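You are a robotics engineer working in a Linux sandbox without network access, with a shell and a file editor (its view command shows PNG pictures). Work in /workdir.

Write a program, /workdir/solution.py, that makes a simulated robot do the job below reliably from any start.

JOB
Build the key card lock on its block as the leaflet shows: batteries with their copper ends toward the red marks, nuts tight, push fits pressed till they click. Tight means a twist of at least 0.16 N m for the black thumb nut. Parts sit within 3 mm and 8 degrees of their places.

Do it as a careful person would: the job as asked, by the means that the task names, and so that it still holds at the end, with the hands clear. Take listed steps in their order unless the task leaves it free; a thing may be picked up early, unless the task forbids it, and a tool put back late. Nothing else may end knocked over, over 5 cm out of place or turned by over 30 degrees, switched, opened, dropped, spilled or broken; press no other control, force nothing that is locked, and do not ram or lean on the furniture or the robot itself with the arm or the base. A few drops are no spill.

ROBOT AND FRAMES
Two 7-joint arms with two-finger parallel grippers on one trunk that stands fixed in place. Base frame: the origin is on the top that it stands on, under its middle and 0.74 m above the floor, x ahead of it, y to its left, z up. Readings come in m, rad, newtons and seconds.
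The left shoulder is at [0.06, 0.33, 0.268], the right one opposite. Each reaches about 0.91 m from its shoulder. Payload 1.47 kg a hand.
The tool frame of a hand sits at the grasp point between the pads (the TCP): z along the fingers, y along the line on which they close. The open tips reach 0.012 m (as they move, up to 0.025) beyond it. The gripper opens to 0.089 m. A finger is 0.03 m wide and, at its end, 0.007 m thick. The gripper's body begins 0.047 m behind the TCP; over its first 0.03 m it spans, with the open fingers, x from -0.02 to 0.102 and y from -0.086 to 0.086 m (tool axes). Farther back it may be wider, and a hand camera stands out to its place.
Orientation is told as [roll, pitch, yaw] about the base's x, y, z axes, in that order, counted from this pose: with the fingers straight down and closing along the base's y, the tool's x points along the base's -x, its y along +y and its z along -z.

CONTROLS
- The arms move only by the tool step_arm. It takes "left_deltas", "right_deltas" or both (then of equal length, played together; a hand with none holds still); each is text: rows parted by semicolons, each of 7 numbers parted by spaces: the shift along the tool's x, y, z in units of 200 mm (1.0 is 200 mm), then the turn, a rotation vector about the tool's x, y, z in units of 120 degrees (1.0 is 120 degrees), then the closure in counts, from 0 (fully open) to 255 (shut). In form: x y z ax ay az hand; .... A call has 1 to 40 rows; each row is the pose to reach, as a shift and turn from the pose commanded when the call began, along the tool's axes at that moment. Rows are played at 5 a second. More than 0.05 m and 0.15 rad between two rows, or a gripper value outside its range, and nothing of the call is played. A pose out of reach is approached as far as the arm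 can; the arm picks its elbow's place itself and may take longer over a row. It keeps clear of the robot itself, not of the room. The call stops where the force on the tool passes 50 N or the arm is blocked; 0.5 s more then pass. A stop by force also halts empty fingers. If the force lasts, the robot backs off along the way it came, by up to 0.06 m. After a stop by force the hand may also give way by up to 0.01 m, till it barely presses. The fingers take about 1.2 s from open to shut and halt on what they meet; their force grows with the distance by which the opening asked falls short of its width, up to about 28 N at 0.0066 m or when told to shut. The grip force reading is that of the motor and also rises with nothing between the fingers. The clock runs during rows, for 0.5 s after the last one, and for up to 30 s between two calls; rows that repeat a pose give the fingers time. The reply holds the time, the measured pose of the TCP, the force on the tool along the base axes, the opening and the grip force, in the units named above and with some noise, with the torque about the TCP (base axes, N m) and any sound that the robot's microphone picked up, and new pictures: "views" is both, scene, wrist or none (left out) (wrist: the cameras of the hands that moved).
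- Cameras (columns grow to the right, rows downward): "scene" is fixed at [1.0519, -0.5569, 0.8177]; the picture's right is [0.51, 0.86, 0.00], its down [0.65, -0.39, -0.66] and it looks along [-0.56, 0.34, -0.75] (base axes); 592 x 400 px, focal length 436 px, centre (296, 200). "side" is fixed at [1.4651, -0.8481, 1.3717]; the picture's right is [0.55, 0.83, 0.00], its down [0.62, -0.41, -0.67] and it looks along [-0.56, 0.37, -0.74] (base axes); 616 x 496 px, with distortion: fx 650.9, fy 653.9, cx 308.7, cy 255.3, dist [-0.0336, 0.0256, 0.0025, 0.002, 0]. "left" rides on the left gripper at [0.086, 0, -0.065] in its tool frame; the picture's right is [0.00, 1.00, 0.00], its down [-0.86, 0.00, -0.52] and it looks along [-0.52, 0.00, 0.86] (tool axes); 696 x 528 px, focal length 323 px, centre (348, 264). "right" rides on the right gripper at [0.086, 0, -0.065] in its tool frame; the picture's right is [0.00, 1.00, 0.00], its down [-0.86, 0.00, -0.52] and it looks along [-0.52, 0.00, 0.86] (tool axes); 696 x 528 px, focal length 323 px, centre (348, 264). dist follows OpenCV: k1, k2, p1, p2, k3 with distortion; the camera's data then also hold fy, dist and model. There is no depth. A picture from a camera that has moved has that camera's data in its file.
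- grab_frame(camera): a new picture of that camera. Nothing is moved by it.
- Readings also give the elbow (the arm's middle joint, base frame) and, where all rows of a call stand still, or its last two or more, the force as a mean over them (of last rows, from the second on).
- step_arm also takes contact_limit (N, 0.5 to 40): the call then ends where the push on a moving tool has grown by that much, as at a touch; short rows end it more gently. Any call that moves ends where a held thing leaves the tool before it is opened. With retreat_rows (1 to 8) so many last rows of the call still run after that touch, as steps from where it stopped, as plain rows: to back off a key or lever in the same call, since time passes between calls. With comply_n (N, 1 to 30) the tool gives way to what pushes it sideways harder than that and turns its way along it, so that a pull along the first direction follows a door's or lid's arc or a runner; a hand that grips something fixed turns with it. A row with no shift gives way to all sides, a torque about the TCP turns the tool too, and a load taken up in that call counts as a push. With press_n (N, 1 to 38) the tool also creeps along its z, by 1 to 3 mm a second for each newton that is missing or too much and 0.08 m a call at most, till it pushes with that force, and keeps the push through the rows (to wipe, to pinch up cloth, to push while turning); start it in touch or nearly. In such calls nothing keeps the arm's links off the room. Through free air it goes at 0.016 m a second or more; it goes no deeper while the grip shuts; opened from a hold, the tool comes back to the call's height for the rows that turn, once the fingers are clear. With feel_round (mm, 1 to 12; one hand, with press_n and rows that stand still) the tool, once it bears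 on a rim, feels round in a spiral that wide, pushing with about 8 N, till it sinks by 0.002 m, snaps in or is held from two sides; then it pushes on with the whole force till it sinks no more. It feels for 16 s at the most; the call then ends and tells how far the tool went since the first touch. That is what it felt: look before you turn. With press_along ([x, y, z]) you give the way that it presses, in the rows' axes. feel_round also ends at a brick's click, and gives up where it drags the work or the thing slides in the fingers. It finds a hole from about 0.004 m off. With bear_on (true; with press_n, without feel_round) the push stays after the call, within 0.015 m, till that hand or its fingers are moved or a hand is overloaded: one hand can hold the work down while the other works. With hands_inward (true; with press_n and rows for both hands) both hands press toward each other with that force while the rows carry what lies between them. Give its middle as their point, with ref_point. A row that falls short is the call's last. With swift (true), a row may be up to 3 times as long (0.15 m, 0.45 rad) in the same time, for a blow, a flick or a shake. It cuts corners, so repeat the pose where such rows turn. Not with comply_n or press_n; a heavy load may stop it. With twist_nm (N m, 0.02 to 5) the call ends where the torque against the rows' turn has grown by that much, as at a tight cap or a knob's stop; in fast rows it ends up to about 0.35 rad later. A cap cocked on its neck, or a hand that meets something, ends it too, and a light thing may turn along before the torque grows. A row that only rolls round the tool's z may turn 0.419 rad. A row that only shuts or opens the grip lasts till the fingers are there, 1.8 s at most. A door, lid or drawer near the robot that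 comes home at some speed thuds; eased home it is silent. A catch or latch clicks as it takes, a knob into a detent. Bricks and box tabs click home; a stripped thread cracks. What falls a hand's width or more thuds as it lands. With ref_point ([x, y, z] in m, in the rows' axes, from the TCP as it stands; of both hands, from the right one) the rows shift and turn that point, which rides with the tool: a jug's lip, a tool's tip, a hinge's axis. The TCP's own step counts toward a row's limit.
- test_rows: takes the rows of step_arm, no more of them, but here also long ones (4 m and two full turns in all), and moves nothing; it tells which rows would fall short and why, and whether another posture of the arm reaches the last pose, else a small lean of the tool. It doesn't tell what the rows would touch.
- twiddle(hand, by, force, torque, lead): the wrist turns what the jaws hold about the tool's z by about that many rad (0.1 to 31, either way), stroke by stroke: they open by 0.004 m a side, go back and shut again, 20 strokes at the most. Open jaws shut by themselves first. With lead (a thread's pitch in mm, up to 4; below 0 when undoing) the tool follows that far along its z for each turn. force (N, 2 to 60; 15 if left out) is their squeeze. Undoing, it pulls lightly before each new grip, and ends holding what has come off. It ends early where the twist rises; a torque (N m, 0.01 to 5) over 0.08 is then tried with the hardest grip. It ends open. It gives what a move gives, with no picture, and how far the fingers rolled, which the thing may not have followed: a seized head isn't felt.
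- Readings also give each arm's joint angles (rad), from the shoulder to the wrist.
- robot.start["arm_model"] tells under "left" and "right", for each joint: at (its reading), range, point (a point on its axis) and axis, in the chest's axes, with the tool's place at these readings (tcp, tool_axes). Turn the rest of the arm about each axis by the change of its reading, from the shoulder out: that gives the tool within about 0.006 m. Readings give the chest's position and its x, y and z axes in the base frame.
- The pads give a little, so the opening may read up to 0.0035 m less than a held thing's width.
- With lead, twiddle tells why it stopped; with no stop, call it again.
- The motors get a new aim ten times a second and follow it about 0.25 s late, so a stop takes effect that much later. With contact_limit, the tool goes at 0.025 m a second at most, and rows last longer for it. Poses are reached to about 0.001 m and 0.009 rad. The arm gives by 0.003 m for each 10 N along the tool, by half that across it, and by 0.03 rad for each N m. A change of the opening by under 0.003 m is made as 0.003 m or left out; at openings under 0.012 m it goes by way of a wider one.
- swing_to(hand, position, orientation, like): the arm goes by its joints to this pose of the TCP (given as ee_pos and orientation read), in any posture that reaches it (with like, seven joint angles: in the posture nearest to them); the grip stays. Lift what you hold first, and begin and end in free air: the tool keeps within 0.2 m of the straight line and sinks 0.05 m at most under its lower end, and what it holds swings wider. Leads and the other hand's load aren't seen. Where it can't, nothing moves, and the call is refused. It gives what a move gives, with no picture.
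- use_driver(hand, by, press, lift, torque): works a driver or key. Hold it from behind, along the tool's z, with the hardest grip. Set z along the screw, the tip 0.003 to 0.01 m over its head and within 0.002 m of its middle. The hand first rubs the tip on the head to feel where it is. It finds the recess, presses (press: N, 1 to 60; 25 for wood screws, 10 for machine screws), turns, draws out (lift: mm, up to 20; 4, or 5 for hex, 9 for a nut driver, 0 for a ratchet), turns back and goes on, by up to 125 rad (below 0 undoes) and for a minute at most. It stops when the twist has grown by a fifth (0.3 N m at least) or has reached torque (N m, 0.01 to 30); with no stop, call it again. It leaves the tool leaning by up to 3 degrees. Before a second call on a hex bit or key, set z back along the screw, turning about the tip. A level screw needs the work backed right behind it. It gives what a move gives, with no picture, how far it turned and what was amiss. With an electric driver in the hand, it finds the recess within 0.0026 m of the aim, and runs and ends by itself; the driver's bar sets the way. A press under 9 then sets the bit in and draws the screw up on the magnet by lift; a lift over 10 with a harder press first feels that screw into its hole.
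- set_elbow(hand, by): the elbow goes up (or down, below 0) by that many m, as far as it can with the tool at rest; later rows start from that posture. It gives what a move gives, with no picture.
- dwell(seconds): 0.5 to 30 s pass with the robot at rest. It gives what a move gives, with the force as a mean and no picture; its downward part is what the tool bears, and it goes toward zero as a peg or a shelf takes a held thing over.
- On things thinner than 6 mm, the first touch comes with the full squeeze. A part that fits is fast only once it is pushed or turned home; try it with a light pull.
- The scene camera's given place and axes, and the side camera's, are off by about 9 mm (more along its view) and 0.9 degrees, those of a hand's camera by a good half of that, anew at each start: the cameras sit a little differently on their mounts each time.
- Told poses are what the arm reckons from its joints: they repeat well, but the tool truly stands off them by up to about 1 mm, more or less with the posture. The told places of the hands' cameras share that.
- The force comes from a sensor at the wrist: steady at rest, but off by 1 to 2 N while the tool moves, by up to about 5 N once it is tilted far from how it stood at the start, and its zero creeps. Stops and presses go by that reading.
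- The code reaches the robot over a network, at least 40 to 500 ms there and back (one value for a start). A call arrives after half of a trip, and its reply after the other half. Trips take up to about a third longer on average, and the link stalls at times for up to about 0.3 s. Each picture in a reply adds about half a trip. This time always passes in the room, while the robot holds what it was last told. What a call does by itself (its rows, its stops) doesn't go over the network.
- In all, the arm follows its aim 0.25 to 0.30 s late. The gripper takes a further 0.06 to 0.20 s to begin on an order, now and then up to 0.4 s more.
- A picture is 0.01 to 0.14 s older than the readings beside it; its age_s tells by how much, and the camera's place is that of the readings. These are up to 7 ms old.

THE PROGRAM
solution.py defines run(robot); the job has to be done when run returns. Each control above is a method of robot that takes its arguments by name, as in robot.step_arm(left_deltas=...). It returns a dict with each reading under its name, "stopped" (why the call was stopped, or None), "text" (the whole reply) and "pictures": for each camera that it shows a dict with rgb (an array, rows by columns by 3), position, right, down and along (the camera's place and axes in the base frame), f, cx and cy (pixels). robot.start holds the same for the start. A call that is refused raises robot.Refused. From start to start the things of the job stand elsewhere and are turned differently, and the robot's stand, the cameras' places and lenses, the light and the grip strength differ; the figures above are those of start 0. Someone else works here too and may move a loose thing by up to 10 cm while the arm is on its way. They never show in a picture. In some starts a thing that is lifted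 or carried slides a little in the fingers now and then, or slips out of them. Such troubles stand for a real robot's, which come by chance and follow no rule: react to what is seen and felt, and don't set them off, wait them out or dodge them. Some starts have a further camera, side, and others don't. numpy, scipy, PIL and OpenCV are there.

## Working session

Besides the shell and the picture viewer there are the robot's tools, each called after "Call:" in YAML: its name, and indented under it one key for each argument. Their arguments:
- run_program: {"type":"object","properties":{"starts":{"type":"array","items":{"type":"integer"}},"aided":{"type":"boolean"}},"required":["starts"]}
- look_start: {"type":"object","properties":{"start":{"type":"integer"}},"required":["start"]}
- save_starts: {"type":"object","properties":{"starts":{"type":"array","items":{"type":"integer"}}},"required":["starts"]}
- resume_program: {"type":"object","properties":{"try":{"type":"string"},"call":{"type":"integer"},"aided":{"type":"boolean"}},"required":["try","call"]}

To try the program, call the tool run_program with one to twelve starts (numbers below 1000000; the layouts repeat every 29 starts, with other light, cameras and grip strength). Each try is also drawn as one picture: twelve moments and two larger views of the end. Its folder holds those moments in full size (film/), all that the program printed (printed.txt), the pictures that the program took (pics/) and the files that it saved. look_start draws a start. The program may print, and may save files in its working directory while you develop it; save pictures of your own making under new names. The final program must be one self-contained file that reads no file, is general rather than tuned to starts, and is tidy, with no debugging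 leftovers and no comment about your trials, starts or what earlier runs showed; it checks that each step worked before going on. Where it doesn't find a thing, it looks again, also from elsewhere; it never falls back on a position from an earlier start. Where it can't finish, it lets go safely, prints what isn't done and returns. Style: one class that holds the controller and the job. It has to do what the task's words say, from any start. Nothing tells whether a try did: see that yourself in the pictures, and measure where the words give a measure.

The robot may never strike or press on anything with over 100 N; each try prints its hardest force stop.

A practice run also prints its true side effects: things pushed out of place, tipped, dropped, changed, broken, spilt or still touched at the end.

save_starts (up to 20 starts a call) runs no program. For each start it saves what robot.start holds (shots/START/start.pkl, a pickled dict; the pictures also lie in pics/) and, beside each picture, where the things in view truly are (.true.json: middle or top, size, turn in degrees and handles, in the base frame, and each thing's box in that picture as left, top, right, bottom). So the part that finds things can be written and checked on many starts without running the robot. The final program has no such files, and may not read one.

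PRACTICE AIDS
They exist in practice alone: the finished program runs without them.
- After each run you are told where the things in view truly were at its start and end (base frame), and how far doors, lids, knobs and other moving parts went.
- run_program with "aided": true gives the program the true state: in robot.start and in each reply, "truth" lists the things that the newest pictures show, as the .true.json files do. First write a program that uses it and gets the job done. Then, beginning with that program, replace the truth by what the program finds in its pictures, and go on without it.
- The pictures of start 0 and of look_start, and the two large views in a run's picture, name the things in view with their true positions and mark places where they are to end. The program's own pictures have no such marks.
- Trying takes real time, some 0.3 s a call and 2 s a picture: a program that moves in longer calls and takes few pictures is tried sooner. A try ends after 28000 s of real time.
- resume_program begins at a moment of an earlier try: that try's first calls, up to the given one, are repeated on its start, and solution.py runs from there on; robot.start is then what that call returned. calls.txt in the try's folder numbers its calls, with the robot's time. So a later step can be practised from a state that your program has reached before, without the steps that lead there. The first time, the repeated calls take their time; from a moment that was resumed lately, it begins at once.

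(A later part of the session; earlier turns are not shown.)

```bash
cd /workdir && sed -n 1,420p dev/s5_job.py
```

```text
# ---------------------------------------------------------------- the job

HANDS = ('left', 'right')
PARKED = {'left': pose((0.2, 0.68, 0.38), pointing(-90 * DEG)), 'right': pose((0.2, -0.68, 0.38), pointing(90 * DEG))}
CRUISE = 0.068
SLACK = 0.018
MOST_LEAN = 61 * DEG
UPRIGHT = pose((0, 0, MAT_TOP))
ON_BLOCK = (0.005, 0.005, 0.0007, 0.002, 0.002, 0.03)


class LockBuilder:
    def __init__(self, robot):
        self.robot, self.reply, self.arms = robot, robot.start, {}
        for hand in HANDS:
            self.hand, self.arms[hand] = hand, make_arm(robot.start, hand)
            vars(self.arm).update(aim=self.tool(), readings=1, opening=FULL_OPENING, correction=None, barred=[])
        self.block, self.parts, self.rests, self.last_seen, self.cramped = None, [], [], {}, set()
        self.held, self.clicked, self.troubles = None, False, (RuntimeError, ValueError, robot.Refused)

    def run(self):
        steps = [(name, seat) for name, kind in KINDS.items() for seat in kind.seats]
        try:
            self.clear_the_view()
            self.find_block()
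            self.find_parts()
            while steps:
                self.measure_seated(self.complete(*steps[0]))
                steps.pop(0)
        except self.troubles as trouble:
            print(f'Giving up, since {trouble}. Not done:', ', '.join(name for name, _ in steps))
        try:
            for part in self.parts:
                if part.name == 'lever' and part.seat is not None:
                    self.straighten(part)
            self.let_go()
            self.park()
        except self.troubles as trouble:
            print(f'The hand is not parked, since {trouble}.')

    def complete(self, name, seat):
        """Does one step of the leaflet; after a mishap it frees the hand, looks afresh and starts the step over."""
        for attempt in range(10):
            try:
                if attempt:
                    self.let_go()
                    self.measure_block(self.look_at(self.block[:3, 3]))
                    self.forget_moved(self.survey(attempt))
                for other in KINDS:
                    if self.missing(other) and (attempt or other == name):
                        self.find_again(other, attempt)
                return self.mount(name, seat)
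            except self.troubles as trouble:
                print(f'Looking again, since {trouble}.')
        raise RuntimeError(f'the {name} would not go on')

    # ------------------------------------------------------------ moving

    @property
    def arm(self):
        return self.arms[self.hand]

    def reading(self, name):
        return np.array(self.reply[f'{self.hand}_{name}'])

    def tool(self):
        turn = Rotation.from_euler('xyz', self.reading('orientation')).as_matrix() @ DOWN
        return pose(self.reading('ee_pos'), turn)

    def note(self, reply, aim=None):
        """Takes in a reply, and keeps track of the commanded pose, from which the rows of the next call count."""
        self.reply, arm = reply, self.arm
        self.clicked |= 'snap' in reply['text']
        if aim is None or gap(aim, self.tool())[0] > 1.5 * MM or gap(aim, self.tool())[1] > 0.012:
            arm.aim, arm.readings = self.tool(), int(aim is not None)
        else:
            arm.readings = min(arm.readings + 1, 4)
            arm.aim = between(aim, self.tool(), 1 / arm.readings)
        if self.held:
            self.held.frame = self.tool() @ self.held.in_hand
            empty = self.reading('gripper_width') < 0.5 * self.held.grip.width
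            if empty or 'left the tool' in (reply['stopped'] or ''):
                part, self.held = self.held, None
                self.lose(part, 'slipped out')

    def play(self, poses, **options):
        """Runs the tool through the poses, one for each row, and tells whether nothing stopped it."""
        counts = round(255 * (1 - self.arm.opening / FULL_OPENING))
        for first in range(0, len(poses), 40):
            steps = [inv(self.arm.aim) @ frame for frame in poses[first:first + 40]]
            rows = [' '.join(f'{value:.6f}' for value in (*step[:3, 3] / 0.2, *rotvec(step) / (120 * DEG)))
                    for step in steps]
            text = '; '.join(f'{row} {counts}' for row in rows)
            reply = self.robot.step_arm(**{self.hand + '_deltas': text}, **options)
            self.note(reply, None if reply['stopped'] or 'press_n' in options else self.arm.aim @ steps[-1])
            if reply['stopped'] or 'out of reach' in reply['text']:
                return False
        return True

    def move(self, target, step=0.03, **options):
        return self.play(line(self.arm.aim, target, step) + [target], **options)

    def set_opening(self, opening):
        self.arm.opening = float(np.clip(opening, 0, FULL_OPENING))
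        self.play([self.arm.aim] * 3)
        return float(self.reading('gripper_width'))

    def press(self, force, stroke=()):
        """Pushes straight down with this force, and then either goes through a stroke or gives way to the sides."""
        down, options = (-self.arm.aim[2, :3]).round(4).tolist(), {} if stroke else {'comply_n': 1.5}
        return self.play([self.arm.aim] * 7 + list(stroke), press_n=force, press_along=down, **options)

    def ease(self):
        """Takes the push off after a press, without sliding over what was pressed."""
        if not self.swing(raised(self.tool(), 0.3 * MM), self.reading('joint angles')):
            self.press(1)

    def swing(self, target, joints=None):
        """Goes to a pose by the joints' shortest way, as a rule with the elbow up, and tells whether that worked."""
        angles = Rotation.from_matrix(target[:3, :3] @ DOWN).as_euler('xyz')
        like = posture(self.arm, target) if joints is None else joints
        try:
            self.note(self.robot.swing_to(hand=self.hand, position=target[:3, 3].tolist(), orientation=angles.tolist(),
                                          like=like.tolist()))
        except self.robot.Refused:
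            return False
        return not self.reply['stopped']

    def cross(self, stop):
        """Swings to a stop, in short stages if the robot finds no way there in one."""
        stages = np.linspace(self.reading('joint angles'), posture(self.arm, stop), 6)[1:]
        return self.swing(stop) or not self.reply['stopped'] and all(
            self.swing(forward(self.arm, joints)[0], joints) for joints in stages)

    def load(self):
        """What rides on the tool."""
        held = [(self.held.shape, self.held.in_hand)] if self.held else []
        return [(gripper_shape(round(self.arm.opening / MM)), np.eye(4))] + held

    def route(self, target, height):
        """Stops on the way to above the target at which nothing of the load is under this height.

        A swing arches upward, so a held part, which should not fall far if it slips, gets more stops."""
        points = outline(self.load())

        def lifted(frame):
            return within_reach(self.arm, raised(frame, max(0.0, height - apply(frame, points)[:, 2].min())))

        start, end = lifted(self.arm.aim), lifted(target)
        count = 1 + int(gap(start, end)[0] / 0.25) * bool(self.held)
        middle = np.linspace(self.posture_now(start), posture(self.arm, end), count + 1)[1:-1]
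        return [start] + [lifted(forward(self.arm, joints)[0]) for joints in middle] + [end]

    def posture_now(self, tool):
        """The joint angles that a short move from here to this pose would leave."""
        joints = posture(self.arm, tool)
        joints[6] += 2 * np.pi * np.round((self.reading('joint angles')[6] - joints[6]) / (2 * np.pi))
        return joints

    def room_on(self, stops):
        """The least room that the arm and its load have as they swing from stop to stop."""
        scene, load = self.obstacles(self.held), self.load()
        postures = [self.posture_now(stops[0])] + [posture(self.arm, stop) for stop in stops[1:]]
        way = [joints for a, b in zip(postures, postures[1:])
               for joints in np.linspace(a, b, int(np.abs(b - a).max() / 0.07) + 2)]
        return min(min(clearance(scene, riding(load, forward(self.arm, joints)[0])),
                       self.elbow_room(self.arm, joints) + 0.02) for joints in way)

    def travel(self, target):
        """Goes up, swings across just high enough to clear everything, and comes down to the target."""
        lowest = min(outline(riding(self.load(), frame))[:, 2].min() for frame in (self.arm.aim, target))
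        best = -np.inf, None
        for height in np.unique(np.maximum(lowest, CRUISE + np.r_[0:0.07:0.014, 0.08:0.25:0.04])):
            stops = self.route(target, height)
            room = self.room_on(stops)
            best = (room, stops) if room > best[0] + MM else best
            if room > 0.009:
                break
        first, *stops = best[1]
        arrived = self.move(first) and all(map(self.cross, stops)) and self.move(target)
        if not arrived or gap(self.tool(), target)[0] > 0.005 or gap(self.tool(), target)[1] > 0.03:
            self.arm.barred.append(target)
            raise RuntimeError('the arm did not arrive')

    def use(self, hand):
        """Changes over to this hand, with the other one out of the way."""
        if hand != self.hand:
            self.park()
            self.hand = hand
        if self.block is not None and self.arm.correction is None:
            self.calibrate_camera()

    def park(self):
        self.travel(PARKED[self.hand])

    def clear_the_view(self):
        for self.hand in HANDS:
            self.move(raised(self.arm.aim, max(0.0, PARKED[self.hand][2, 3] - self.arm.aim[2, 3])))
            self.swing(PARKED[self.hand])

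    # ------------------------------------------------------------ planning

    def things(self, *but):
        """What lies on the table, as far as it is known, without these parts."""
        parts = [(part.shape, part.frame) for part in self.parts if not any(part is other for other in but)]
        return [] if self.block is None else [(BLOCK, self.block)] + parts + self.rests

    def leaflet(self):
        """The room that is left to the leaflet; it begins behind any part that has rolled toward the leaflet."""
        if self.block is None:
            return []
        beyond = [(part.frame - self.block)[:3, 3] @ self.block[:3, 1] - 0.07 for part in self.parts]
        return [(LEAFLET, self.block @ pose((0, max([0.0, *beyond]), 0)))]

    def obstacles(self, *but):
        columns = [(COLUMN, pose(arm.points[0] * (1, 1, 0))) for arm in self.arms.values()]
        return self.things(*but) + columns + self.leaflet()

    def elbow_room(self, arm, joints):
        """How far an arm's links stay from the leaflet, the table and the room round the other arm's shoulder."""
        links = link_points(arm, joints)
        across = np.linalg.norm((links - arm.points[0] * (1, -1, 1))[:, :2], axis=1).min()
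        return min(distances(self.leaflet(), links).min() - 0.05, links[:, 2].min() - 0.1, across - 0.25)

    def gripper_room(self, scene, tool, opening):
        """How far the gripper stays from a scene; below zero also if it dips into the ground."""
        gripper = [(gripper_shape(round(opening / MM)), tool)]
        points = outline(gripper)
        behind = np.maximum(0, -(points - tool[:3, 3]) @ tool[:3, 2])
        return clearance(scene, gripper) if (heights(self.block, points) > 0.1 * behind).all() else -1.0

    def effort(self, hand, tool, opening, scene, rise=0.06):
        """How awkward it is for a hand to come down to this pose; infinite if it can't."""
        arm = self.arms[hand]
        joints = posture(arm, tool)
        cost = strain(arm, joints)
        if cost < np.inf:
            cost = max(cost, strain(arm, posture(arm, raised(tool, rise))))
        if cost == np.inf or self.elbow_room(arm, joints) < 0:
            return np.inf
        cost += 3 * sum(gap(tool, barred)[0] < 0.1 and gap(tool, barred)[1] < 0.2 for barred in arm.barred)
        room = self.gripper_room(scene, tool, opening)
        return np.inf if room < 0.2 * MM else cost + max(0.0, 1 - room / 0.003)

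    def change_cost(self, hand):
        return (hand != self.hand) * (1.0 + (self.arms[hand].correction is None))

    def plan(self, part, places, halt=False):
        """The easiest way to take a part to one of these places, on its seat or for a halt on the mat, or None."""
        options, start, kind = [], part.frame, part.kind
        floor, sprung = (MAT_TOP + 0.002, 0) if halt else (MAT_TOP + kind.seats[0][2, 3] + kind.floor, kind.sprung)
        for grip, extra in [(grip, 0) for grip in kind.grips] + [(grip, 4) for grip in kind.spare * halt]:
            for axes in grasp_axes(grip):
                for place in places if slant(start[:3, :3] @ axes[:, 2]) < MOST_LEAN else []:
                    turns = [frame[:3, :3] @ axes for frame in (start, place)]
                    leans = np.array([slant(turn[:, 2]) for turn in turns])
                    if leans[1] < (MOST_LEAN if halt else kind.lean):
                        sight = sum(max(0.0, slant(turn @ (-0.6, 0, 0.8)) - 0.8) for turn in turns)
                        cost = grip.cost + extra + leans @ (0.4 + leans) + 2 * sight + 0.3 * gap(start, place)[1]
                        options.append((cost, grip, axes, place))
        best, scene = SimpleNamespace(cost=np.inf), self.obstacles(part)
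        ground = MAT_TOP * (ground_gap(part.shape, start) > -MAT_TOP / 2)
        for tried, (cost, grip, axes, place) in enumerate(sorted(options, key=lambda option: option[0])):
            if cost >= best.cost or (tried > 500 and best.cost < np.inf):
                break
            hands = None
            for lowest in ground + np.array([2.5, 3.3, 4.2, 7, 11, 17, 25]) * MM:
                grasp, quality = best_hold(part.shape, grip, axes, [(start, lowest), (place, floor)])
                if quality < 0.25:
                    break
                tools = start @ grasp, raised(place, sprung) @ grasp
                able = [hand for hand, arm in self.arms.items() if best.cost - cost - self.change_cost(hand)
                        > sum(strain(arm, posture(arm, tool)) for tool in tools)]
                if not able or all(self.gripper_room(scene, tool, grip.width + spare) > 0.7 * MM
                                   for tool, spare in zip(tools, (0, part.kind.slack))):
                    hands = able
                    break
            if not hands:
                continue
            slack = SLACK if self.gripper_room(scene, tools[0], grip.width + SLACK) > 0.7 * MM else SLACK / 3
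            for hand in hands:
                total = cost + 3 * (1 - quality) + self.change_cost(hand) + (slack < SLACK)
                for tool, spare in zip(tools, (slack, part.kind.slack)):
                    total += self.effort(hand, tool, grip.width + spare, scene) if total < best.cost else 0
                if total < best.cost:
                    best = SimpleNamespace(cost=total, hand=hand, grip=grip, grasp=grasp, place=place, slack=slack)
        return best if best.cost < np.inf else None

    def plan_seat(self, part, seat):
        centre = part.shape.centre
        return self.plan(part, [self.block @ seat @ pose(centre, turn) @ pose(-centre) for turn in part.kind.alike])

    def halts(self, part, anyhow):
        """Plans to set a part down at a free and handy spot of the mat in a better way to lie, or else anyhow."""
        size, start = part.shape.radius, part.frame
        spots = apply(self.block, grid(*MAT, 0.015))
        room = np.minimum(distances(self.obstacles(part), spots, size + 0.07), margin(self.block, spots))
        reach = np.min([np.linalg.norm((spots - arm.points[0])[:, :2], axis=1) for arm in self.arms.values()], axis=0)
        spot = spots[np.argmax(room - 0.3 * np.maximum(0.07, np.abs(reach - 0.45)))]
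        near_side = np.sign(apply(inv(self.block), self.arm.points[0])[0] - 0.1)
        for rest in better_lies(part.name, start, near_side) + [lie(part.name, start[2, :3])] * anyhow:
            places = [flat(*spot[:2], 0, yaw * DEG) @ rest for yaw in range(0, 360, 45)]
            while plan := self.plan(part, places, halt=True):
                yield plan
                places = [place for place in places if place is not plan.place]

    def plan_halt(self, part, seat):
        """A way to set a part down, if possible so that it can be taken on from there, or None."""
        start, plans = part.frame, []
        for plan in islice(self.halts(part, True), 6):
            plans.append(plan)
            part.frame = on_mat(part.shape, settled(part.name, plan.place))
            onward = self.plan_seat(part, seat) or next(self.halts(part, False), None)
            part.frame = start
            if onward:
                return plan
        return next(iter(plans), None)

    # ------------------------------------------------------------ seeing

    def look(self):
        picture = self.robot.grab_frame(camera=self.hand)['pictures'][self.hand]
        hides = [(gripper_shape(round(float(self.reading('gripper_width')) / MM)), self.tool())]
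        return make_view(picture, np.eye(4) if self.arm.correction is None else self.arm.correction, hides)

    def look_at(self, point, distance=0.3, floor=0.12, tilt=(0, 0, 0)):
        """A view of this point from above, or tilted so, by the hand that gets there most easily, if one does."""
        options = []
        for yaw in np.arange(0, 360, 30) * DEG:
            for lean in np.array([-15, 0, 20, 35]) * DEG:
                turn = pointing(yaw, lean)
                ray = turn @ CAMERA[:3, :3] @ (0, -0.196, 0.981)
                tool = pose(point - distance * ray - turn @ CAMERA[:3, 3], turn)
                tool = raised(tool, max(0.0, floor - tool[2, 3]))
                for hand in HANDS:
                    cost = self.effort(hand, tool, FULL_OPENING, self.obstacles(), 0) + self.change_cost(hand)
                    cost += 3 * slant(ray @ rot(tilt)) ** 2 + 0.1 * gap(self.arms[hand].aim, tool)[1]
                    options.append((cost, hand, tool))
        cost, hand, tool = min(options, key=lambda option: option[0])
        if cost == np.inf:
            return []
        self.use(hand)
        self.arm.opening = FULL_OPENING
        self.travel(tool)
        return [self.look()]

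    def block_guesses(self):
        """Places to look for the block: where the fixed cameras seem to show it, and then all over the table."""
        for camera in ('scene', 'side'):
            if camera in self.robot.start['pictures']:
                view = make_view(self.robot.grab_frame(camera=camera)['pictures'][camera])
                read_colours([view], [], None)
                for match in search([view], BLOCK, UPRIGHT, (np.eye(4), (0.1, 0.95), (-0.8, 0.8)), [], 4)[:1]:
                    yield match.frame[:3, 3]
        yield from grid((0.4, 0.65), (-0.45, 0.45), 0.25)

    def find_block(self):
        for point in self.block_guesses():
            self.use(min(HANDS, key=lambda hand: np.linalg.norm(point - self.arms[hand].points[0])))
            views = self.look_at(point, 0.39, 0.33)
            read_colours(views, [], None)
            for match in search(views, BLOCK, UPRIGHT, around(point, 0.2), [], 4):
                if match.share > 0.45 and match.score > 0.85:
                    try:
                        self.block = match.frame
                        return self.calibrate_camera()
                    except RuntimeError:
                        self.park()
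                        self.block = None
        raise RuntimeError('the block is nowhere to be seen')

    def calibrate_camera(self):
        """Looks at the block from four sides and from both ends to learn how the camera really sits on the hand."""
        self.arm.opening, views = FULL_OPENING, []
        others, out = self.things()[1:], self.block[:3, 3] - self.arm.points[0]
        height = max(0.115, outline(self.things())[:, 2].max() + 0.022)
        for end, yaw in zip((1, -1, 1, -1), np.arctan2(out[1], out[0]) + np.array([45, 135, 225, 315]) * DEG):
            tools = [pose(apply(self.block, (end * x, 0, height - MAT_TOP)), pointing(yaw))
                     for x in np.arange(0.12, -0.17, -0.04)]
            tools = [tool for tool in tools if self.effort(self.hand, tool, FULL_OPENING, self.obstacles(), 0) < 1]
            if tools:
                self.travel(tools[0])
                views.append(self.look())
        block = self.block
        for span, windows in ((0.015, (6, 4, 2.5, 1.5, 1)), (0.002, (2.5, 1.5, 1))):
            fits = [fit([view], BLOCK, seek(view, BLOCK, block, others, span, 3 * span), others, FREE, windows=windows)
                    for view in views]
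            matched = [found.matched[0] for found in fits if found.share > 0.35]
            if len(matched) < 3:
                raise RuntimeError(f'the {self.hand} camera could not be calibrated')
            correction, block = calibrate(matched, block)
            for view in views:
                view.camera = view.told @ correction
        if np.mean([found.share for found in fits]) < 0.45:
            raise RuntimeError(f'the {self.hand} camera does not show the block as it should')
        self.arm.correction = correction
        self.set_block(block)

    def survey(self, attempt=0):
        """Views of the whole mat, from other places at each attempt."""
        across = (-0.1, -0.04, -0.16)[attempt % 3]
        points = [apply(self.block, (x, across, 0)) for x in np.linspace(-0.3, 0.3, 5 + attempt % 2)]
        if np.linalg.norm(points[0] - self.arm.aim[:3, 3]) > np.linalg.norm(points[-1] - self.arm.aim[:3, 3]):
            points.reverse()
        return [view for point in points for view in self.look_at(point)]

    def loose(self, name):
        return [part for part in self.parts if part.seat is None and part.name == name]

    def missing(self, name):
        return len(KINDS[name].seats) - sum(part.name == name for part in self.parts)

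    def rests_missing(self, name):
        return name in RESTS and sum(rest is RESTS[name] for rest, _ in self.rests) < len(KINDS[name].seats)

    def add_part(self, name, frame):
        self.parts.append(SimpleNamespace(name=name, shape=SHAPES[name], kind=KINDS[name], frame=frame, seat=None))
        if self.rests_missing(name) and tilt_of(frame) < 0.05:
            self.rests.append((RESTS[name], frame))
```

```bash
cd /workdir && sed -n 420,824p dev/s5_job.py
```

```text
    def forget(self, part):
        self.parts = [other for other in self.parts if other is not part]
        self.last_seen[part.name] = part.frame

    def lose(self, part, how):
        """Breaks off the work on a part whose place is no longer known."""
        self.forget(part)
        raise RuntimeError(f'the {part.name} {how}')

    def forget_moved(self, views):
        for part in [part for part in self.parts if part.seat is None and views]:
            others = self.things(part)
            read_colours(views, without_rests(others, part.name), self.block)
            near = best_views(views, outline([(part.shape, part.frame)]))
            if judge(near, part.shape, part.frame, others, 0.002, 0).score < 0.75:
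                self.forget(part)

    def find_parts(self):
        """Searches the mat for the parts as they lie ready."""
        views = self.survey()
        for name in EASIEST_SEEN_FIRST:
            shape = SHAPES[name]
            read_colours(views, self.things(), self.block)
            for match in search(views, ON_RESTS.get(name, shape), UPRIGHT, (self.block, *MAT), self.things(),
                                2 + 3 * self.missing(name), KINDS[name].yaws):
                taken = any(apart(shape, match.frame, part.frame) < shape.radius for part in self.loose(name))
                if self.missing(name) and match.score > 0.55 and not taken:
                    self.add_part(name, match.frame)

    def possible(self, name, found):
        """Those of the matches of a lost part that don't lie inside something else, the best first."""
        shape, scene, hollow = SHAPES[name], without_rests(self.things(), name), 0.03 * (name == 'cover')
        twins = [thing for thing in scene if thing[0] is shape]
        found = [match for match in found if clearance(scene, [(shape, match.frame)]) > -0.004 - hollow
                 and heights(self.block, apply(match.frame, shape.outline)).min() > -0.004
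                 and distances(twins, apply(match.frame, [shape.centre]))[0] > 0.004]
        return sorted(found, key=lambda match: -merit(name, match))

    def matches(self, name, views, areas):
        """Where the views may show a lost part: lying on one of the areas at its level, or askew over the first."""
        others, poses, found = self.things(), LIES[name] + [UPRIGHT] * bool(tilt_of(LIES[name][0]) > 0.05), []
        for area, level in areas:
            read_colours(views, [] if level > 0 else without_rests(others, name), self.block)
            for frame in poses[:1] if level > 0 else poses:
                found += search(views, SHAPES[name], raised(frame, level), area, others, 3, yaws_alike(name, frame))
        read_colours(views, [], self.block)
        for view in views:
            read_strangeness(view, others, self.block)
        seeds = [match.frame for match in self.possible(name, found)[:3]]
        for frame in seeds + rough_poses(views, name, areas[0][0], 8):
            found += refined(views, name, frame, others)
        for match in found if name == 'nut' else []:
            match.score -= 0.4 * wrong_way_round(views, match.frame)
        return self.possible(name, found)

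    def part_guesses(self, name, attempt):
        """Poses near which to look for a lost part: where it was last, and then where a survey seems to show it."""
        if name in self.last_seen:
            yield self.last_seen[name]
        tops = [((frame, *zip(shape.low[:2], shape.high[:2])), level) for shape, frame in self.things()
                if shape is BLOCK or shape is SHAPES['cover']
                for level in ((0.042, 0.052) if shape is BLOCK else [frame[2, 3] + shape.high[2] - MAT_TOP])]
        table, tried = [((self.block, *(MAT + 0.11 * np.array(BOTH))), -MAT_TOP)] * (attempt > 1), []
        for match in self.matches(name, self.survey(attempt), [((self.block, *MAT), 0), *tops, *table]):
            if len(tried) < 4 and all(apart(SHAPES[name], match.frame, frame) > 0.05 for frame in tried):
                tried.append(match.frame)
                yield match.frame

    def inspect(self, name, guess):
        """Looks round a pose from three sides, and gives the best matches of a lost part there."""
        point = apply(guess, SHAPES[name].centre) * (1, 1, 0) + (0, 0, MAT_TOP)
        levels = np.array([0.034, 0.041, 0.048, 0.056, 0.064, 0.074])
        levels = levels[distances(self.things(), point + np.outer(levels, (0, 0, 1))) < 0.02]
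        views = [view for angle in (0, 2.1, 4.2) for view in self.look_at(
            point + (0, 0, 0.05 * bool(len(levels))), 0.21, 0.135, 0.5 * np.array([np.cos(angle), np.sin(angle), 0]))]
        low = [(around(point, 0.11), level) for level in [0] + [-MAT_TOP] * bool(margin(self.block, point) < 0.06)]
        return self.matches(name, views, low + [(around(point, 0.035), level) for level in levels])[:3]

    def find_again(self, name, attempt):
        """Looks for a lost part; the longer that takes, the poorer a match will do."""
        found = []
        for count, guess in enumerate(self.part_guesses(name, attempt)):
            found = self.possible(name, found + self.inspect(name, guess))
            if found and merit(name, found[0]) > 1.05 - 0.05 * count - 0.02 * attempt:
                return self.add_part(name, found[0].frame)

    def set_block(self, frame):
        """Takes on a new measure of the block. If it has slid, so has the board with all that lies on it."""
        before, after = (flat(*block[:2, 3], 0, yaw_of(block)) for block in (self.block, frame))
        slide = after @ inv(before) if gap(before, after) @ np.array([1, 0.3]) > 0.004 else np.eye(4)
        for part in self.parts:
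            if part is not self.held:
                part.frame = (slide if part.seat is None else frame @ inv(self.block)) @ part.frame
        self.block, self.rests = frame, [(rest, slide @ place) for rest, place in self.rests]

    def measure_block(self, views):
        """Measures the block afresh, and tells whether it shows. It has slid only if it shows much better elsewhere."""
        level = flat(*self.block[:2, 3], MAT_TOP, yaw_of(self.block))
        seated = [part for part in self.parts if part.seat is not None]
        loose, load = self.things(*seated)[1:], [(part.shape, inv(level) @ part.frame) for part in seated]
        best = fit(views, BLOCK, level, loose + riding(load, level), ON_BLOCK)
        guides = [(BLOCK, np.eye(4))] + [thing for thing in load if thing[0].radius > 0.05]
        for spans, (shape, place), view in product(([0.012], [0.1, 0.012]), guides, views) if best.share < 0.6 else []:
            start = level
            for span in spans:
                others = loose + riding([(BLOCK, np.eye(4)), *load], start)
                start = seek(view, shape, start @ place, others, span, 3 * span) @ inv(place)
            found = fit(views, BLOCK, start, loose + riding(load, start), ON_BLOCK, windows=(6, 4, 2.5, 1.5, 1))
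            best = found if found.share > max(0.6, best.share + 0.1) else best
        if best.share > 0.5:
            self.set_block(best.frame)
        return best.share > 0.3

    def confirm(self, part, between_fingers):
        """Takes a close look at a loose part, which may have been moved, and gives its pose.

        Between the fingers, only some of the part shows. A pose has to show the better, the farther off it is."""
        view, others, shape, frame = self.look(), self.things(part), part.shape, part.frame
        low = ground_gap(shape, frame) < 0.02
        read_colours([view], without_rests(others, part.name) if low else [], self.block)
        best = max((judge([view], shape, frame, others, span, 26 * span) for span in (0.001, 0.004)),
                   key=lambda match: match.score - 12 * apart(shape, match.frame, frame))
        area = around(apply(frame, shape.centre), np.clip(1.5 * shape.radius, 0.02, 0.11))
        alike = np.inf if between_fingers or part.name == 'nut' else yaws_alike(part.name, frame)
        for match in search([view], shape, frame, area, others, 3, alike)[:int(low)]:
            best = match if match.score > best.score + 0.1 and match.share > best.share + 0.03 else best
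        if best.score < (0.36 if between_fingers else 0.6) or apart(shape, best.frame, frame) > 0.008:
            self.lose(part, 'is not where it was')
        return best.frame

    def measure_held(self, view):
        """Measures how far the held part has slid along the fingers and tipped between them."""
        part, tool, others = self.held, self.tool(), self.things(self.held)
        edges = visible_edges(view, part.shape, part.frame, others, most=250)
        if len(edges.points) > 12:
            slides = np.arange(-3, 8, 0.5)[:, None] * MM * tool[:3, 2]
            start = pose(slides[edge_scores(edges, part.frame, slides, 1)[0].argmax()]) @ part.frame
            sigmas = (0.3 * MM, 0, 2 * MM, 0, 0.01, 0.01 * (part.name == 'cover'))
            found = fit([view], part.shape, start, others, sigmas, tool @ pose(apply(part.in_hand, part.grip.centre)),
                        (2.5, 1.5, 1))
            slide = (apply(found.frame, part.grip.centre) - apply(part.frame, part.grip.centre)) @ tool[:3, 2]
            if found.share > 0.4:
                part.frame = pose(-slide * tool[:3, 2] * (abs(slide) < 1.1 * MM)) @ found.frame
                part.in_hand = inv(tool) @ part.frame

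    def measure_seated(self, part):
        self.arm.opening = 0.06
        self.play([raised(self.arm.aim, 0.015)] * 4)
        view = self.look()
        self.measure_block([view])
        found = fit([view], part.shape, part.frame, self.things(part), (0.002, 0.002, 0, 0, 0, 0.05))
        if found.share > 0.5:
            part.frame = found.frame

    # ------------------------------------------------------------ handling

    def approach(self, part, plan):
        """The way of the open fingers down to a part, from a height at which they clear whatever lies on the mat."""
        tool = part.frame @ plan.grasp
        near = pose(0.028 * way_up(tool)) @ tool
        return raised(near, max(0.002, CRUISE - 0.014 - outline(riding(self.load(), near))[:, 2].min())), near, tool

    def reach_round(self, part, plan):
        """Lowers the open fingers round a part, and tells whether they got there without touching anything."""
        above, near, tool = self.approach(part, plan)
        return self.move(above) and self.play(line(above, near) + line(near, tool) + [tool], contact_limit=6)

    def hover(self, part, plan):
        self.use(plan.hand)
        self.arm.opening = plan.grip.width + plan.slack
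        self.travel(self.approach(part, plan)[0])

    def take(self, part, plan):
        if not self.reach_round(part, plan):
            self.cramped.add(part.name)
            self.lose(part, 'has something in the way of the fingers')
        if apart(part.shape, self.confirm(part, True), part.frame) > 0.003:
            self.lose(part, 'has been moved')
        if abs(self.set_opening(plan.grip.width - 0.012) - plan.grip.width) > 2.5 * MM:
            self.lose(part, 'was missed by the fingers')
        part.grip, part.in_hand = plan.grip, squeezed(plan.grip, inv(self.tool()) @ part.frame)
        part.home, self.held = self.tool() @ part.in_hand, part
        self.move(raised(self.arm.aim, 0.022), 0.008)

    def release(self, slack=SLACK / 2):
        self.held = None
        self.set_opening(float(self.reading('gripper_width')) + slack)
        self.move(pose(0.025 * way_up(self.arm.aim)) @ self.arm.aim, 0.01)

    def let_go(self):
        """Frees the hand; what it still holds is set down gently at its home, which is where it was taken."""
        part = self.held
        if part:
            tool = part.home @ inv(part.in_hand)
            self.travel(raised(tool, 0.03))
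            self.move(raised(tool, -0.002), 0.004, contact_limit=3)
            part.frame = part.home
        self.release(SLACK / 3)

    def touch(self, tool, beyond=0.002):
        """Comes down to this pose with the closed fingertips till they touch, and tells how high above it that is."""
        self.arm.opening, above = 0.0, raised(tool, 0.018)
        if gap(self.arm.aim, above) @ np.array([5, 1]) < 0.45:
            self.play(line(self.arm.aim, above, 0.008) + [above] * 4)
        else:
            self.travel(above)
        self.move(raised(tool, -beyond), 0.003, contact_limit=3)
        return self.tool()[2, 3] - tool[2, 3]

    def drag(self, part):
        """Slides a hemmed-in part toward free room if it can, with the slanted fingertips on the part's rear edge."""
        scene, middle, options = self.obstacles(part), apply(part.frame, part.shape.centre), []
        top = outline([(part.shape, part.frame)])[:, 2].max()

        def room(shift):
            return min(clearance(scene, [(part.shape, pose(shift) @ part.frame)]), margin(self.block, middle + shift))

        for yaw, length in product(yaw_of(part.frame) + np.arange(0, 360, 30) * DEG, (0.012, 0.024)):
            way, across, _ = rot((0, 0, yaw)).T
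            rooms = [room(way * length * share) for share in (0, 0.3, 0.6, 1)]
            if min(rooms) < min(0, rooms[0]) or rooms[-1] < rooms[0] + 0.003:
                continue
            for aside, lean, side in product((0, -0.1, 0.1), (30 * DEG, 21 * DEG), BOTH):
                rear = middle + across * aside * part.shape.radius - way
                rear += way * min(1, cast(part.shape, apply(inv(part.frame), rear), [way] @ part.frame[:3, :3])[0][0])
                point = (rear - 0.0065 * lean * way) * (1, 1, 0) + (0, 0, top - MM)
                tool = tips_on(point, yaw + np.pi * (side > 0), side * lean)
                ends = raised(tool, 0.003), pose(way * length) @ tool
                cost = max(self.effort(self.hand, end, 0, scene) for end in ends) + 10 * abs(aside) - 10 * lean
                options.append((cost - 300 * rooms[-1], tool, pose(way * length)))
        cost, tool, shift = min(options, key=lambda option: option[0], default=(np.inf, None, None))
        if cost < np.inf:
            self.touch(tool, 0.008)
            self.press(8, line(self.arm.aim, shift @ self.arm.aim, 0.002))
            self.move(raised(self.arm.aim, 0.02), 0.005)
            part.frame = shift @ part.frame
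            self.lose(part, 'had to be slid clear')

    def make_room(self, part):
        """Slides a part clear of its neighbours, or else one of them away from it."""
        self.cramped.discard(part.name)
        for other in sorted(self.parts, key=lambda other: other is not part):
            if other.seat is None and clearance([(part.shape, part.frame)], [(other.shape, other.frame)]) < 0.015:
                self.drag(other)

    def choose(self, name, seat):
        """The nearest loose part of a kind that can be taken straight to this seat, and the plan for that.

        If there is none, or if the nearest one lies in the way of the others, that one, without a plan."""
        place = raised(self.block @ seat, KINDS[name].sprung)
        parts = sorted(self.loose(name), key=lambda part: apart(part.shape, part.frame, place))
        if not parts:
            raise RuntimeError(f'the {name} is not to be seen')
        for part in parts:
            plan = self.plan_seat(part, seat)
            if plan or clearance([(part.shape, part.frame)], [(part.shape, place)]) < 0:
                return part, plan
        return parts[0], None

    def fetch(self, name, seat):
        """Picks up a part of a kind with a grip that suits this seat, unless it is a battery that has fallen into it.

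        If no grip suits both places, the part is first set down elsewhere or slid clear of its neighbours."""
        for _ in range(3):
            part, direct = self.choose(name, seat)
            part.goal = inv(self.block) @ direct.place if direct else seat
            if not direct and name == 'battery' and unlike(name, part.frame, raised(self.block @ seat, 0.005)) < 0.3:
                return part
            plan = direct or self.plan_halt(part, seat)
            if plan is None or name in self.cramped:
                self.make_room(part)
            if plan is None:
                self.lose(part, 'cannot be gripped where it seems to lie')
            self.hover(part, plan)
            planned, part.frame = part.frame, self.confirm(part, False)
            if gap(part.frame, planned)[1] < 0.2:
                self.take(part, plan)
                if not direct:
                    part.home = plan.place
                    self.let_go()
                    self.lose(part, 'had to be set down for a better grip')
                return part
        raise RuntimeError(f'the {name} does not lie still')

    def seat_now(self, part):
        """Where a part belongs: the spindle goes where the follower lies, and the lever where the spindle stands."""
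        seat = self.block @ part.goal
        for under in self.parts:
            if (under.name, part.name) in (('follower', 'spindle'), ('spindle', 'lever')) and under.seat is not None:
                return under.frame @ inv(self.block @ under.seat) @ seat
        return seat

    def height(self, part):
        return (apply(part.frame, part.shape.centre) - apply(self.seat_now(part), part.shape.centre))[2]

    def over(self, part, height, aside=(0, 0), turn=0.0):
        """The tool's pose that puts the held part this high over its seat."""
        seat = self.seat_now(part)
        offset = pose(seat[:3, 3] + self.block[:3, :3] @ (*aside, height), (0, 0, turn)) @ pose(-seat[:3, 3])
        return offset @ seat @ inv(part.in_hand)

    def line_up(self, part):
        """Holds a part just over its seat and measures both. The cover would hide the block, so it stays aside."""
        self.travel(self.over(part, part.kind.entry + 0.012, (0, -0.11 if part.name == 'cover' else 0)))
        view = self.look()
        self.measure_held(view)
        if not self.measure_block([view]):
            raise RuntimeError('the block is not where it was')
        self.move(self.over(part, part.kind.entry + 0.012))
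        self.move(self.over(part, part.kind.entry + 0.004))

    def insert(self, part):
        """Lowers a part till it touches. While it catches on its seat, it is tried along a spiral round the spot where
        it got deepest. A push fit that is held over its button is pressed home in the same grip."""
        kind = part.kind
        pushed = kind.button is not None and not kind.sprung and np.hypot(*(kind.button - part.grip.centre)[:2]) < 0.015
        middle, count, presses, lowest = np.zeros(2), 0, 0, np.inf
        for attempt in range(60):
            radius = 0.4 * MM * np.sqrt(count)
            aside = middle + radius * np.array([np.cos(count * GOLDEN_ANGLE), np.sin(count * GOLDEN_ANGLE)])
            turn = (count % 3 - 1) * 0.4 * radius / part.shape.radius
            if attempt:
                self.play([raised(self.arm.aim, 0.002), *[self.over(part, self.height(part) + 0.002, aside, turn)] * 2])
            if attempt % 6 == 5:
                self.measure_held(self.look())
            step = 0.004 if self.height(part) > 0.03 else 0.002
            self.move(self.over(part, -0.003, aside, turn), step, contact_limit=3)
            height = self.height(part)
            if height < kind.entered + min(0.1 * count, 1.5) * MM:
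                if not pushed or self.push_home() or self.height(part) < 0.002:
                    return
                presses += 1
            if height < lowest - 0.8 * MM:
                middle, count = aside, 0
            count, lowest = count + 1, min(lowest, height)
            if count > 40 or presses > 3:
                break
        raise RuntimeError(f'the {part.name} keeps catching on its seat')

    def push_home(self):
        """Presses harder and harder till it clicks, eases off again, and tells whether it clicked."""
        for force in (12, 21, 30, 38):
            if not self.clicked:
                self.press(force)
        self.ease()
        return self.clicked

    def poke(self, part):
        """Presses a push fit with the closed fingertips, unless they feel that it lies too high."""
        button = apply(part.frame, part.shape.centre) + self.block[:3, :3] @ (part.kind.button - part.shape.centre)
        scene, options = self.obstacles(part), []
        for yaw, lean in product(range(0, 360, 180 if part.name == 'battery' else 90), (0, 10, 20, 30)):
            tool = tips_on(button, yaw_of(self.block) + yaw * DEG, lean * DEG)
            options.append((self.effort(self.hand, raised(tool, 0.001), 0, scene) + 3 * lean * DEG, tool))
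        cost, tool = min(options, key=lambda option: option[0])
        if cost < np.inf:
            if self.touch(tool) < 0.0075:
                self.push_home()
            self.move(raised(self.arm.aim, 0.025))

    def screw_down(self, part):
        """Runs a nut down its thread, centring the fingers on it now and then, and tells whether it came tight."""
        self.press(4)
        start, rolled, stalls, blanks = self.tool()[:3, 3], 0.0, 0, 0
        for _ in range(12):
            self.note(self.robot.twiddle(hand=self.hand, by=11, force=20, torque=0.25, lead=PITCH / MM))
            rolled += float(self.reply['text'].partition('fingers rolled:')[2].partition('\n')[0] or 0)
            stalled, blank = (words in (self.reply['stopped'] or '') for words in ('torque asked for', 'on nothing'))
            stalls, blanks = stalls + stalled, blanks + blank
            if blanks > 1 or (stalled and (rolled > 0.8 * THREAD or stalls > 2)):
                return stalled
            self.set_opening(part.grip.width + 0.01)
            sunk = PITCH * min(rolled, THREAD) / (2 * np.pi)
            self.move(pose(start - (0, 0, sunk), pointing(yaw_of(self.tool()) + np.pi)), 0.003)
        return False

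    def straighten(self, lever):
        """Sets the lever, which hangs on its loose spindle, square and upright, with the play behind it taken up."""
        lever.frame = self.block @ lever.seat @ DROOP
        plan = self.plan(lever, [lever.frame])
        if plan:
            self.hover(lever, plan)
            self.measure_block([self.look()])
            if self.reach_round(lever, plan):
                self.set_opening(plan.grip.width - 0.006)
                upright = self.block @ lever.seat @ pose((0, 1.5 * MM, 0)) @ plan.grasp
                self.play(line(self.arm.aim, upright, 0.001, 0.01) + [upright] * 2)
            self.release()

    def mount(self, name, seat):
        part, fast, self.clicked = self.fetch(name, seat), False, False
        if self.held:
            self.line_up(part)
            self.insert(part)
            self.held = None
            fast = self.screw_down(part) if name == 'nut' else part.kind.button is None
            self.release(part.kind.slack)
        part.frame = self.seat_now(part)
        if part.kind.button is not None and not self.clicked:
            self.poke(part)
        if not (fast or self.clicked):
            self.lose(part, 'did not come fast')
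        part.seat = part.goal
        return part
```

```bash
cd /workdir && cat dev/s3c_askew.py dev/s4_arm.py dev/s6_run.py; cat dev/build.sh dev/go5.sh
```

```text
# ---------------------------------------------------------------- finding a part that has fallen and may lie anyhow

SIDES = np.array([rot((0, 0, k * GOLDEN_ANGLE)) @ (np.sqrt(1 - z * z), 0, z)
                  for k, z in enumerate(np.linspace(-1, 1, 200))])


@lru_cache(maxsize=None)
def aspects(name):
    """What a part shows toward each of the sides: points spread over its picture, their paints, and the area."""
    shape, rng, shown = SHAPES[name], np.random.default_rng(0), []
    disc = rng.permutation(grid((-1, 1), (-1, 1), 0.03)) * shape.radius
    for side in SIDES:
        rays = disc @ Rotation.align_vectors([(0, 0, 1)], [side])[0].as_matrix() - 10 * side
        rays /= np.linalg.norm(rays, axis=1)[:, None]
        depth, which, _ = cast(shape, shape.centre + 10 * side, rays)
        hits = np.flatnonzero(np.isfinite(depth))
        some = np.resize(hits, 64)
        shown.append((10 * side + rays[some] * depth[some, None], shape.paint[which[some]], len(hits) / len(disc)))
    return [np.array(column) for column in zip(*shown)]


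def read_strangeness(view, scene, block):
    """Notes in a view how far off the known things are, and how little they account for the colour of each pixel."""
    size = view.rgb.shape[1::-1]
    pixels = np.stack(np.meshgrid(np.arange(1, size[0], 3), np.arange(1, size[1], 3)), -1)
    traced = trace(view, pixels.reshape(-1, 2), [*scene, *view.hides])
    depth, paint = (value.reshape(pixels.shape[:2]) for value in traced[:2])
    rays = rays_of(view, pixels.reshape(-1, 2)).reshape(*paint.shape, 3)
    ground = view.camera[:3, 3] + rays * (view.camera[2, 3] - MAT_TOP) / np.maximum(-rays[..., 2:], 0.01)
    known = 255 * cv2.resize(np.uint8((margin(block, ground) < 0) & (paint == 0)), size)
    for index in np.unique(paint[paint > 0]):
        expected = cv2.resize(cv2.dilate(np.uint8(paint == index), np.ones((3, 3))), size)
        known = np.maximum(known, expected * view.paints[index])
    view.depth = cv2.resize(np.float32(np.minimum(depth, 9)), size, interpolation=cv2.INTER_NEAREST)
    view.strange = np.float32(1 - 0.75 * known / 255) / 255


def evidence(view, points, paints):
    """How much a view speaks for (above 0) or against these paints at these points; 0 where it doesn't show them."""
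    pixels = np.rint(project(view, points)).astype(int)
    inside = in_picture(view, pixels, 0)
    columns, rows = np.moveaxis(pixels * inside[..., None], -1, 0)
    shown = inside & (np.linalg.norm(points - view.camera[:3, 3], axis=-1) < view.depth[rows, columns] + MM)
    return shown * (view.paints[paints, rows, columns] * view.strange[rows, columns] - 0.35)


def covering(views, name, middles, turns):
    """How well a part covers pixels of its colours that nothing else accounts for, in each of many poses."""
    (points, paints, areas), total = aspects(name), 0
    for view in views:
        side = (np.einsum('ni,nij->nj', view.camera[:3, 3] - middles, turns) @ SIDES.T).argmax(1)
        placed = middles[:, None] + points[side] @ turns.transpose(0, 2, 1)
        sunk = placed[..., 2] < MAT_TOP - MM
        total = total + areas[side] * (evidence(view, placed, paints[side]) - 2 * sunk).mean(1)
    return total


def unlike(name, frame, other):
    """How different two poses of a part are, as a share of its size."""
    turn = min(gap(frame @ pose(turn=alike), other)[1] for alike in KINDS[name].alike)
    return apart(SHAPES[name], frame, other) / SHAPES[name].radius + 0.5 * turn


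def rough_poses(views, name, area, most):
    """The poses that its colours suggest for a part over an area, found by trial and improvement from many seeds."""
    shape, rng, spots, count = SHAPES[name], np.random.default_rng(0), [], 400
    for height in np.arange(0.004, 0.11, 0.004) if views else []:
        layer = apply(area[0], grid(*area[1:], 0.004)) * (1, 1, 0) + (0, 0, MAT_TOP + height)
        spots += list(layer[sum(evidence(view, layer[:, None], np.unique(shape.paint)).max(1) for view in views) > 0.4])
    if not spots:
        return []
    cells = np.floor(np.array(spots) / shape.radius)
    _, cell, crowd = np.unique(cells, axis=0, return_inverse=True, return_counts=True)
    chance = crowd[cell.ravel()] ** -0.5
    middles, turns = rng.choice(spots, count, p=chance / chance.sum()), np.tile(np.eye(3), (count, 1, 1))
    scores, found = np.full(count, -np.inf), []
    for angle in np.r_[[3] * 30, np.geomspace(0.6, 0.03, 150)]:
        shifts, twists = rng.normal(size=(2, count, 3)) * rng.random((2, count, 1))
        moved = middles + shifts * min(angle, 0.3) * 0.4 * shape.radius
        turned = Rotation.from_rotvec(twists * angle).as_matrix() @ turns
        score = covering(views, name, moved, turned)
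        better = score > scores
        middles[better], turns[better], scores[better] = moved[better], turned[better], score[better]
    for k in np.argsort(-scores):
        frame = pose(middles[k], turns[k]) @ pose(-shape.centre)
        if scores[k] > 0 and len(found) < most and all(unlike(name, frame, other) > 0.3 for other in found):
            found.append(frame)
    return found


def refined(views, name, frame, others):
    """Two matches from a rough pose: the part askew, which has to show more clearly, and lying level on something."""
    shape = SHAPES[name]
    views = best_views(views, outline([(shape, frame)])[::20])

    def fitted(start, rise, tilt):
        return fit(views, shape, start, others, (0.01, 0.01, rise, tilt, tilt, 0.3), pose(apply(start, shape.centre)),
                   (6, 4, 4, 2.5, 1.5, 1)).frame

    askew = judge(views, shape, fitted(frame, 0.01, 0.3), others, MM, 0)
    askew.score -= 0.1 + 50 * max(0.0, -ground_gap(shape, askew.frame) - MM)
    level = settled(name, askew.frame)
    level = on_mat(shape, level) if ground_gap(shape, level) < 0.006 else fitted(level, 0.01, 0)
    return askew, judge(views, shape, level, others, 3 * MM, 0.1)


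def wrong_way_round(views, frame):
    """How likely a nut's ends are mixed up in this pose: its bottom has a dark hole, and its top has none."""
    angle, doubt = np.pi * spread(12), 0.0
    circle = np.hstack([np.cos(angle), np.sin(angle), 0 * angle])
    ring, spots = 6.5 * MM * circle, MM * (0.7 * circle + grid((-3, 3), (-3, 3), 1)[:, None])
    for view, end in product(views, BOTH):
        face = frame @ pose((1 + end) * SHAPES['nut'].centre)
        eye = apply(inv(face), view.camera[:3, 3])
        pixels = [project(view, apply(face, points)) for points in (ring, spots)]
        light, dark = (np.sqrt(sample(view.rgb, some).mean(-1)) for some in pixels)
        shown = sample(view.depth, pixels[0]).min() > np.linalg.norm(eye) - 0.006
        facing = max(0.0, end * eye[2] / np.linalg.norm(eye) - 0.25)
        doubt += end * shown * facing * (0.75 * np.median(light) - dark.mean(1).min())
    return 0.5 + 0.5 * np.tanh(3 * doubt)


def merit(name, match):
    """How far to believe a match of a lost part: colours don't make up for edges, and most parts land upright."""
    doubt = tilt_of(match.frame) * {'battery': 0, 'cover': 0.08}.get(name, 0.012)
    return min(match.score, 1.7 * match.share + 0.2 * (match.score - 1)) - doubt


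# ---------------------------------------------------------------- the arms

STRETCHED = 0.40


def make_arm(start, hand):
    model, chest = start['arm_model'][hand], pose(start['chest position'], np.array(start['chest axes']).T)
    axes = np.array(model['axis']) @ chest[:3, :3].T
    tool = pose(model['tcp'], Rotation.from_matrix(np.array(model['tool_axes']).T).as_matrix())
    return SimpleNamespace(at=np.array(model['at']), limits=np.array(model['range']), tool=chest @ tool,
                           points=apply(chest, model['point']), axes=axes / np.linalg.norm(axes, axis=1)[:, None])


def forward(arm, joints):
    """The tool's pose, and the point and axis of each joint."""
    turn, shift, points, axes = np.eye(3), np.zeros(3), [], []
    for point, axis, change in zip(arm.points, arm.axes, joints - arm.at):
        points.append(turn @ point + shift)
        axes.append(turn @ axis)
        turn = turn @ rot(axis * change)
        shift = points[-1] - turn @ point
    return pose(shift, turn) @ arm.tool, np.array(points), np.array(axes)


def posture(arm, tool):
    """Joint angles for this pose of the tool with the elbow straight up, or None if it is out of reach."""
    out = tool[:3, 3] - 0.247 * tool[:3, 2] - arm.points[0]
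    if np.linalg.norm(out) > 0.79:
        return None
    joints = np.array([np.arctan2(out[1], out[0]) * arm.axes[0, 2], 0.3, 0, 1.7, 0, 1.1, 0])
    here, _, axes = forward(arm, joints)
    joints[6] = np.arctan2(np.cross(here[:3, 0], tool[:3, 0]) @ axes[6], here[:3, 0] @ tool[:3, 0])
    for _ in range(25):
        here, points, axes = forward(arm, joints)
        error = np.r_[tool[:3, 3] - here[:3, 3], 0.3 * rotvec(tool @ inv(here))]
        if np.linalg.norm(error) < 0.1 * MM:
            joints[6] = wrap(joints[6])
            return joints
        slopes = np.vstack([np.cross(axes, here[:3, 3] - points).T, 0.3 * axes.T]) * (1, 1, 0, 1, 1, 1, 1)
        step = slopes.T @ np.linalg.solve(slopes @ slopes.T + 1e-5 * np.eye(6), error)
        joints = joints + step * min(1.0, 0.5 / np.abs(step).max())
        joints[3] = max(joints[3], STRETCHED + 0.05)
    return None


def within_reach(arm, tool):
    """This pose, drawn toward the shoulder as far as it has to be."""
    for share in np.arange(0, 0.5, 0.015):
        nearer = pose(share * (arm.points[0] - tool[:3, 3]) * (1, 1, 0)) @ tool
        if posture(arm, nearer) is not None:
            return nearer
    raise RuntimeError('a place is out of reach')


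def strain(arm, joints):
    """How awkward a posture is: 0 if it is easy, infinite if a joint is at its end.

    The last joint is never quite at its end, since the arm can swing its elbow aside to help it."""
    if joints is None:
        return np.inf
    room = np.minimum(joints - arm.limits[:, 0], arm.limits[:, 1] - joints)
    if room[:6].min() < 0.12:
        return np.inf
    stretch, straight_wrist = max(0.0, 0.45 / (joints[3] - STRETCHED) - 0.7), max(0.0, 0.3 - abs(joints[5]))
    return stretch + straight_wrist + max(0.0, 0.6 - room.min()) + 8 * max(0.0, 0.15 - room[6])


def link_points(arm, joints):
    """Points along the middle of the arm's links beyond the shoulder; the links are about 0.05 thick round them."""
    tool, points, _ = forward(arm, joints)
    chain = [*points[[1, 3, 5, 6]], apply(tool, (0, 0, -0.16))]
    return np.vstack([np.linspace(a, b, 10) for a, b in zip(chain, chain[1:])])[5:]


def pointing(yaw, lean=0.0):
    """The tool's axes when it points down and then leans toward its camera."""
    return rot((0, 0, yaw)) @ DOWN @ rot((0, lean, 0))


def tips_on(point, yaw, lean):
    """The tool's pose in which the closed fingertips, or their lower edge if they lean, rest on a point."""
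    return pose(point, pointing(yaw, lean)) @ pose((0.015 * np.sign(lean), 0, -tip_reach(0)))


def line(start, end, step=0.035, turn=0.12):
    distance, angle = gap(start, end)
    count = max(1, int(np.ceil(max(distance / step, angle / turn))))
    return [between(start, end, k / count) for k in range(1, count + 1)]


def way_up(tool):
    """The most upward direction in which the fingers can leave a thing that lies between them.

    If one finger is under the thing, they have to draw back instead, and twice as far."""
    up = np.array([0, 0, 1]) - tool[2, 1] * tool[:3, 1]
    return up / np.linalg.norm(up) if up[2] > 0.1 else -2 * tool[:3, 2]


def grasp_axes(grip):
    """The ways in which the tool may be turned in a grip, in the part's frame."""
    if grip.spin is None:
        across, closings = np.roll(grip.closing, 1), [grip.closing, -grip.closing]
    else:
        across, closings = grip.spin, [rot(grip.spin * angle) @ grip.closing for angle in np.arange(0, 360, 15) * DEG]
    return [np.array([across, closing, np.cross(across, closing)]).T @ rot((0, angle, 0))
            for closing in closings for angle in np.arange(0, 360, 7.5) * DEG]


def best_hold(shape, grip, axes, floors):
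    """The tool's pose on a part that gives the pads the best hold, and how good that hold is.

    The fingers keep clear of what juts out beside the gripped faces, and above the floors. Each floor is the part's
    pose and the height that the fingertips have to keep there."""
    aside, depth = np.arange(-12, 13)[:, None] * MM, np.arange(0, 30, 0.25) * MM
    juts = (shape.outline - grip.centre) @ axes
    juts = juts[np.abs(np.abs(juts[:, 1]) - grip.width / 2 - 0.012) < 0.011]
    deepest = np.where(np.abs(juts[:, 0] - aside) < 0.0158, juts[:, 2], 1).min(1, initial=1, keepdims=True)
    tips, free = grip.centre + aside[..., None] * axes[:, 0] + depth[:, None] * axes[:, 2], depth < deepest - 1.5 * MM
    for frame, height in floors:
        dip = np.abs(frame[2, :3] @ axes[:, :2]) @ (0.015, grip.width / 2 + 0.012)
        free &= apply(frame, tips)[..., 2] - dip >= height
    if not free.any():
        return None, 0.0
    tips = tips[free]
    (aside, _, depth), patch = ((tips - grip.centre) @ axes).T, grip.patch @ axes
    inside = np.minimum(0.015 - np.abs(patch[:, :1] - aside), depth - patch[:, 2:])
    quality = np.clip(inside / 0.003, 0, 1).mean(0)
    best = np.argmax(quality - 8 * np.abs(aside) - 2 * np.abs(depth - 0.009))
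    return pose(tips[best] - axes[:, 2] * tip_reach(grip.width), axes), quality[best]


def squeezed(grip, in_hand):
    """A part's pose in the hand once the fingers have centred it and turned it flat against the pads."""
    if grip.spin is None:
        closing = in_hand[:3, :3] @ grip.closing
        turn = np.cross(closing, (0, np.sign(closing[1]), 0))
    else:
        axis = in_hand[:3, :3] @ grip.spin
        turn = np.cross(axis, axis * (1, 0, 1))
    centre = apply(in_hand, grip.centre)
    return pose(centre * (1, 0, 1), turn) @ pose(-centre) @ in_hand




def run(robot):
    LockBuilder(robot).run()
cd /workdir/dev; F="s1_geo.py s2_kit.py s3_vision.py s3b_find.py s3c_askew.py s4_arm.py s5_job.py"; [ $# = 0 ] && set s6_run.py; cat $F "$@" > ../solution.py; cat $F > sol.py; python -c "import ast;ast.parse(open('../solution.py').read())"
python3 -c "
s=open('/workdir/dev/x5.py').read().replace(\"exec(open('/tmp/tests.py').read())\",open('/tmp/tests.py').read()); open('/tmp/x5.py','w').write(s)"
rm -rf /tmp/slots; mkdir -m 777 /tmp/slots; sh /workdir/dev/build.sh xdev.py /tmp/x5.py; date
```

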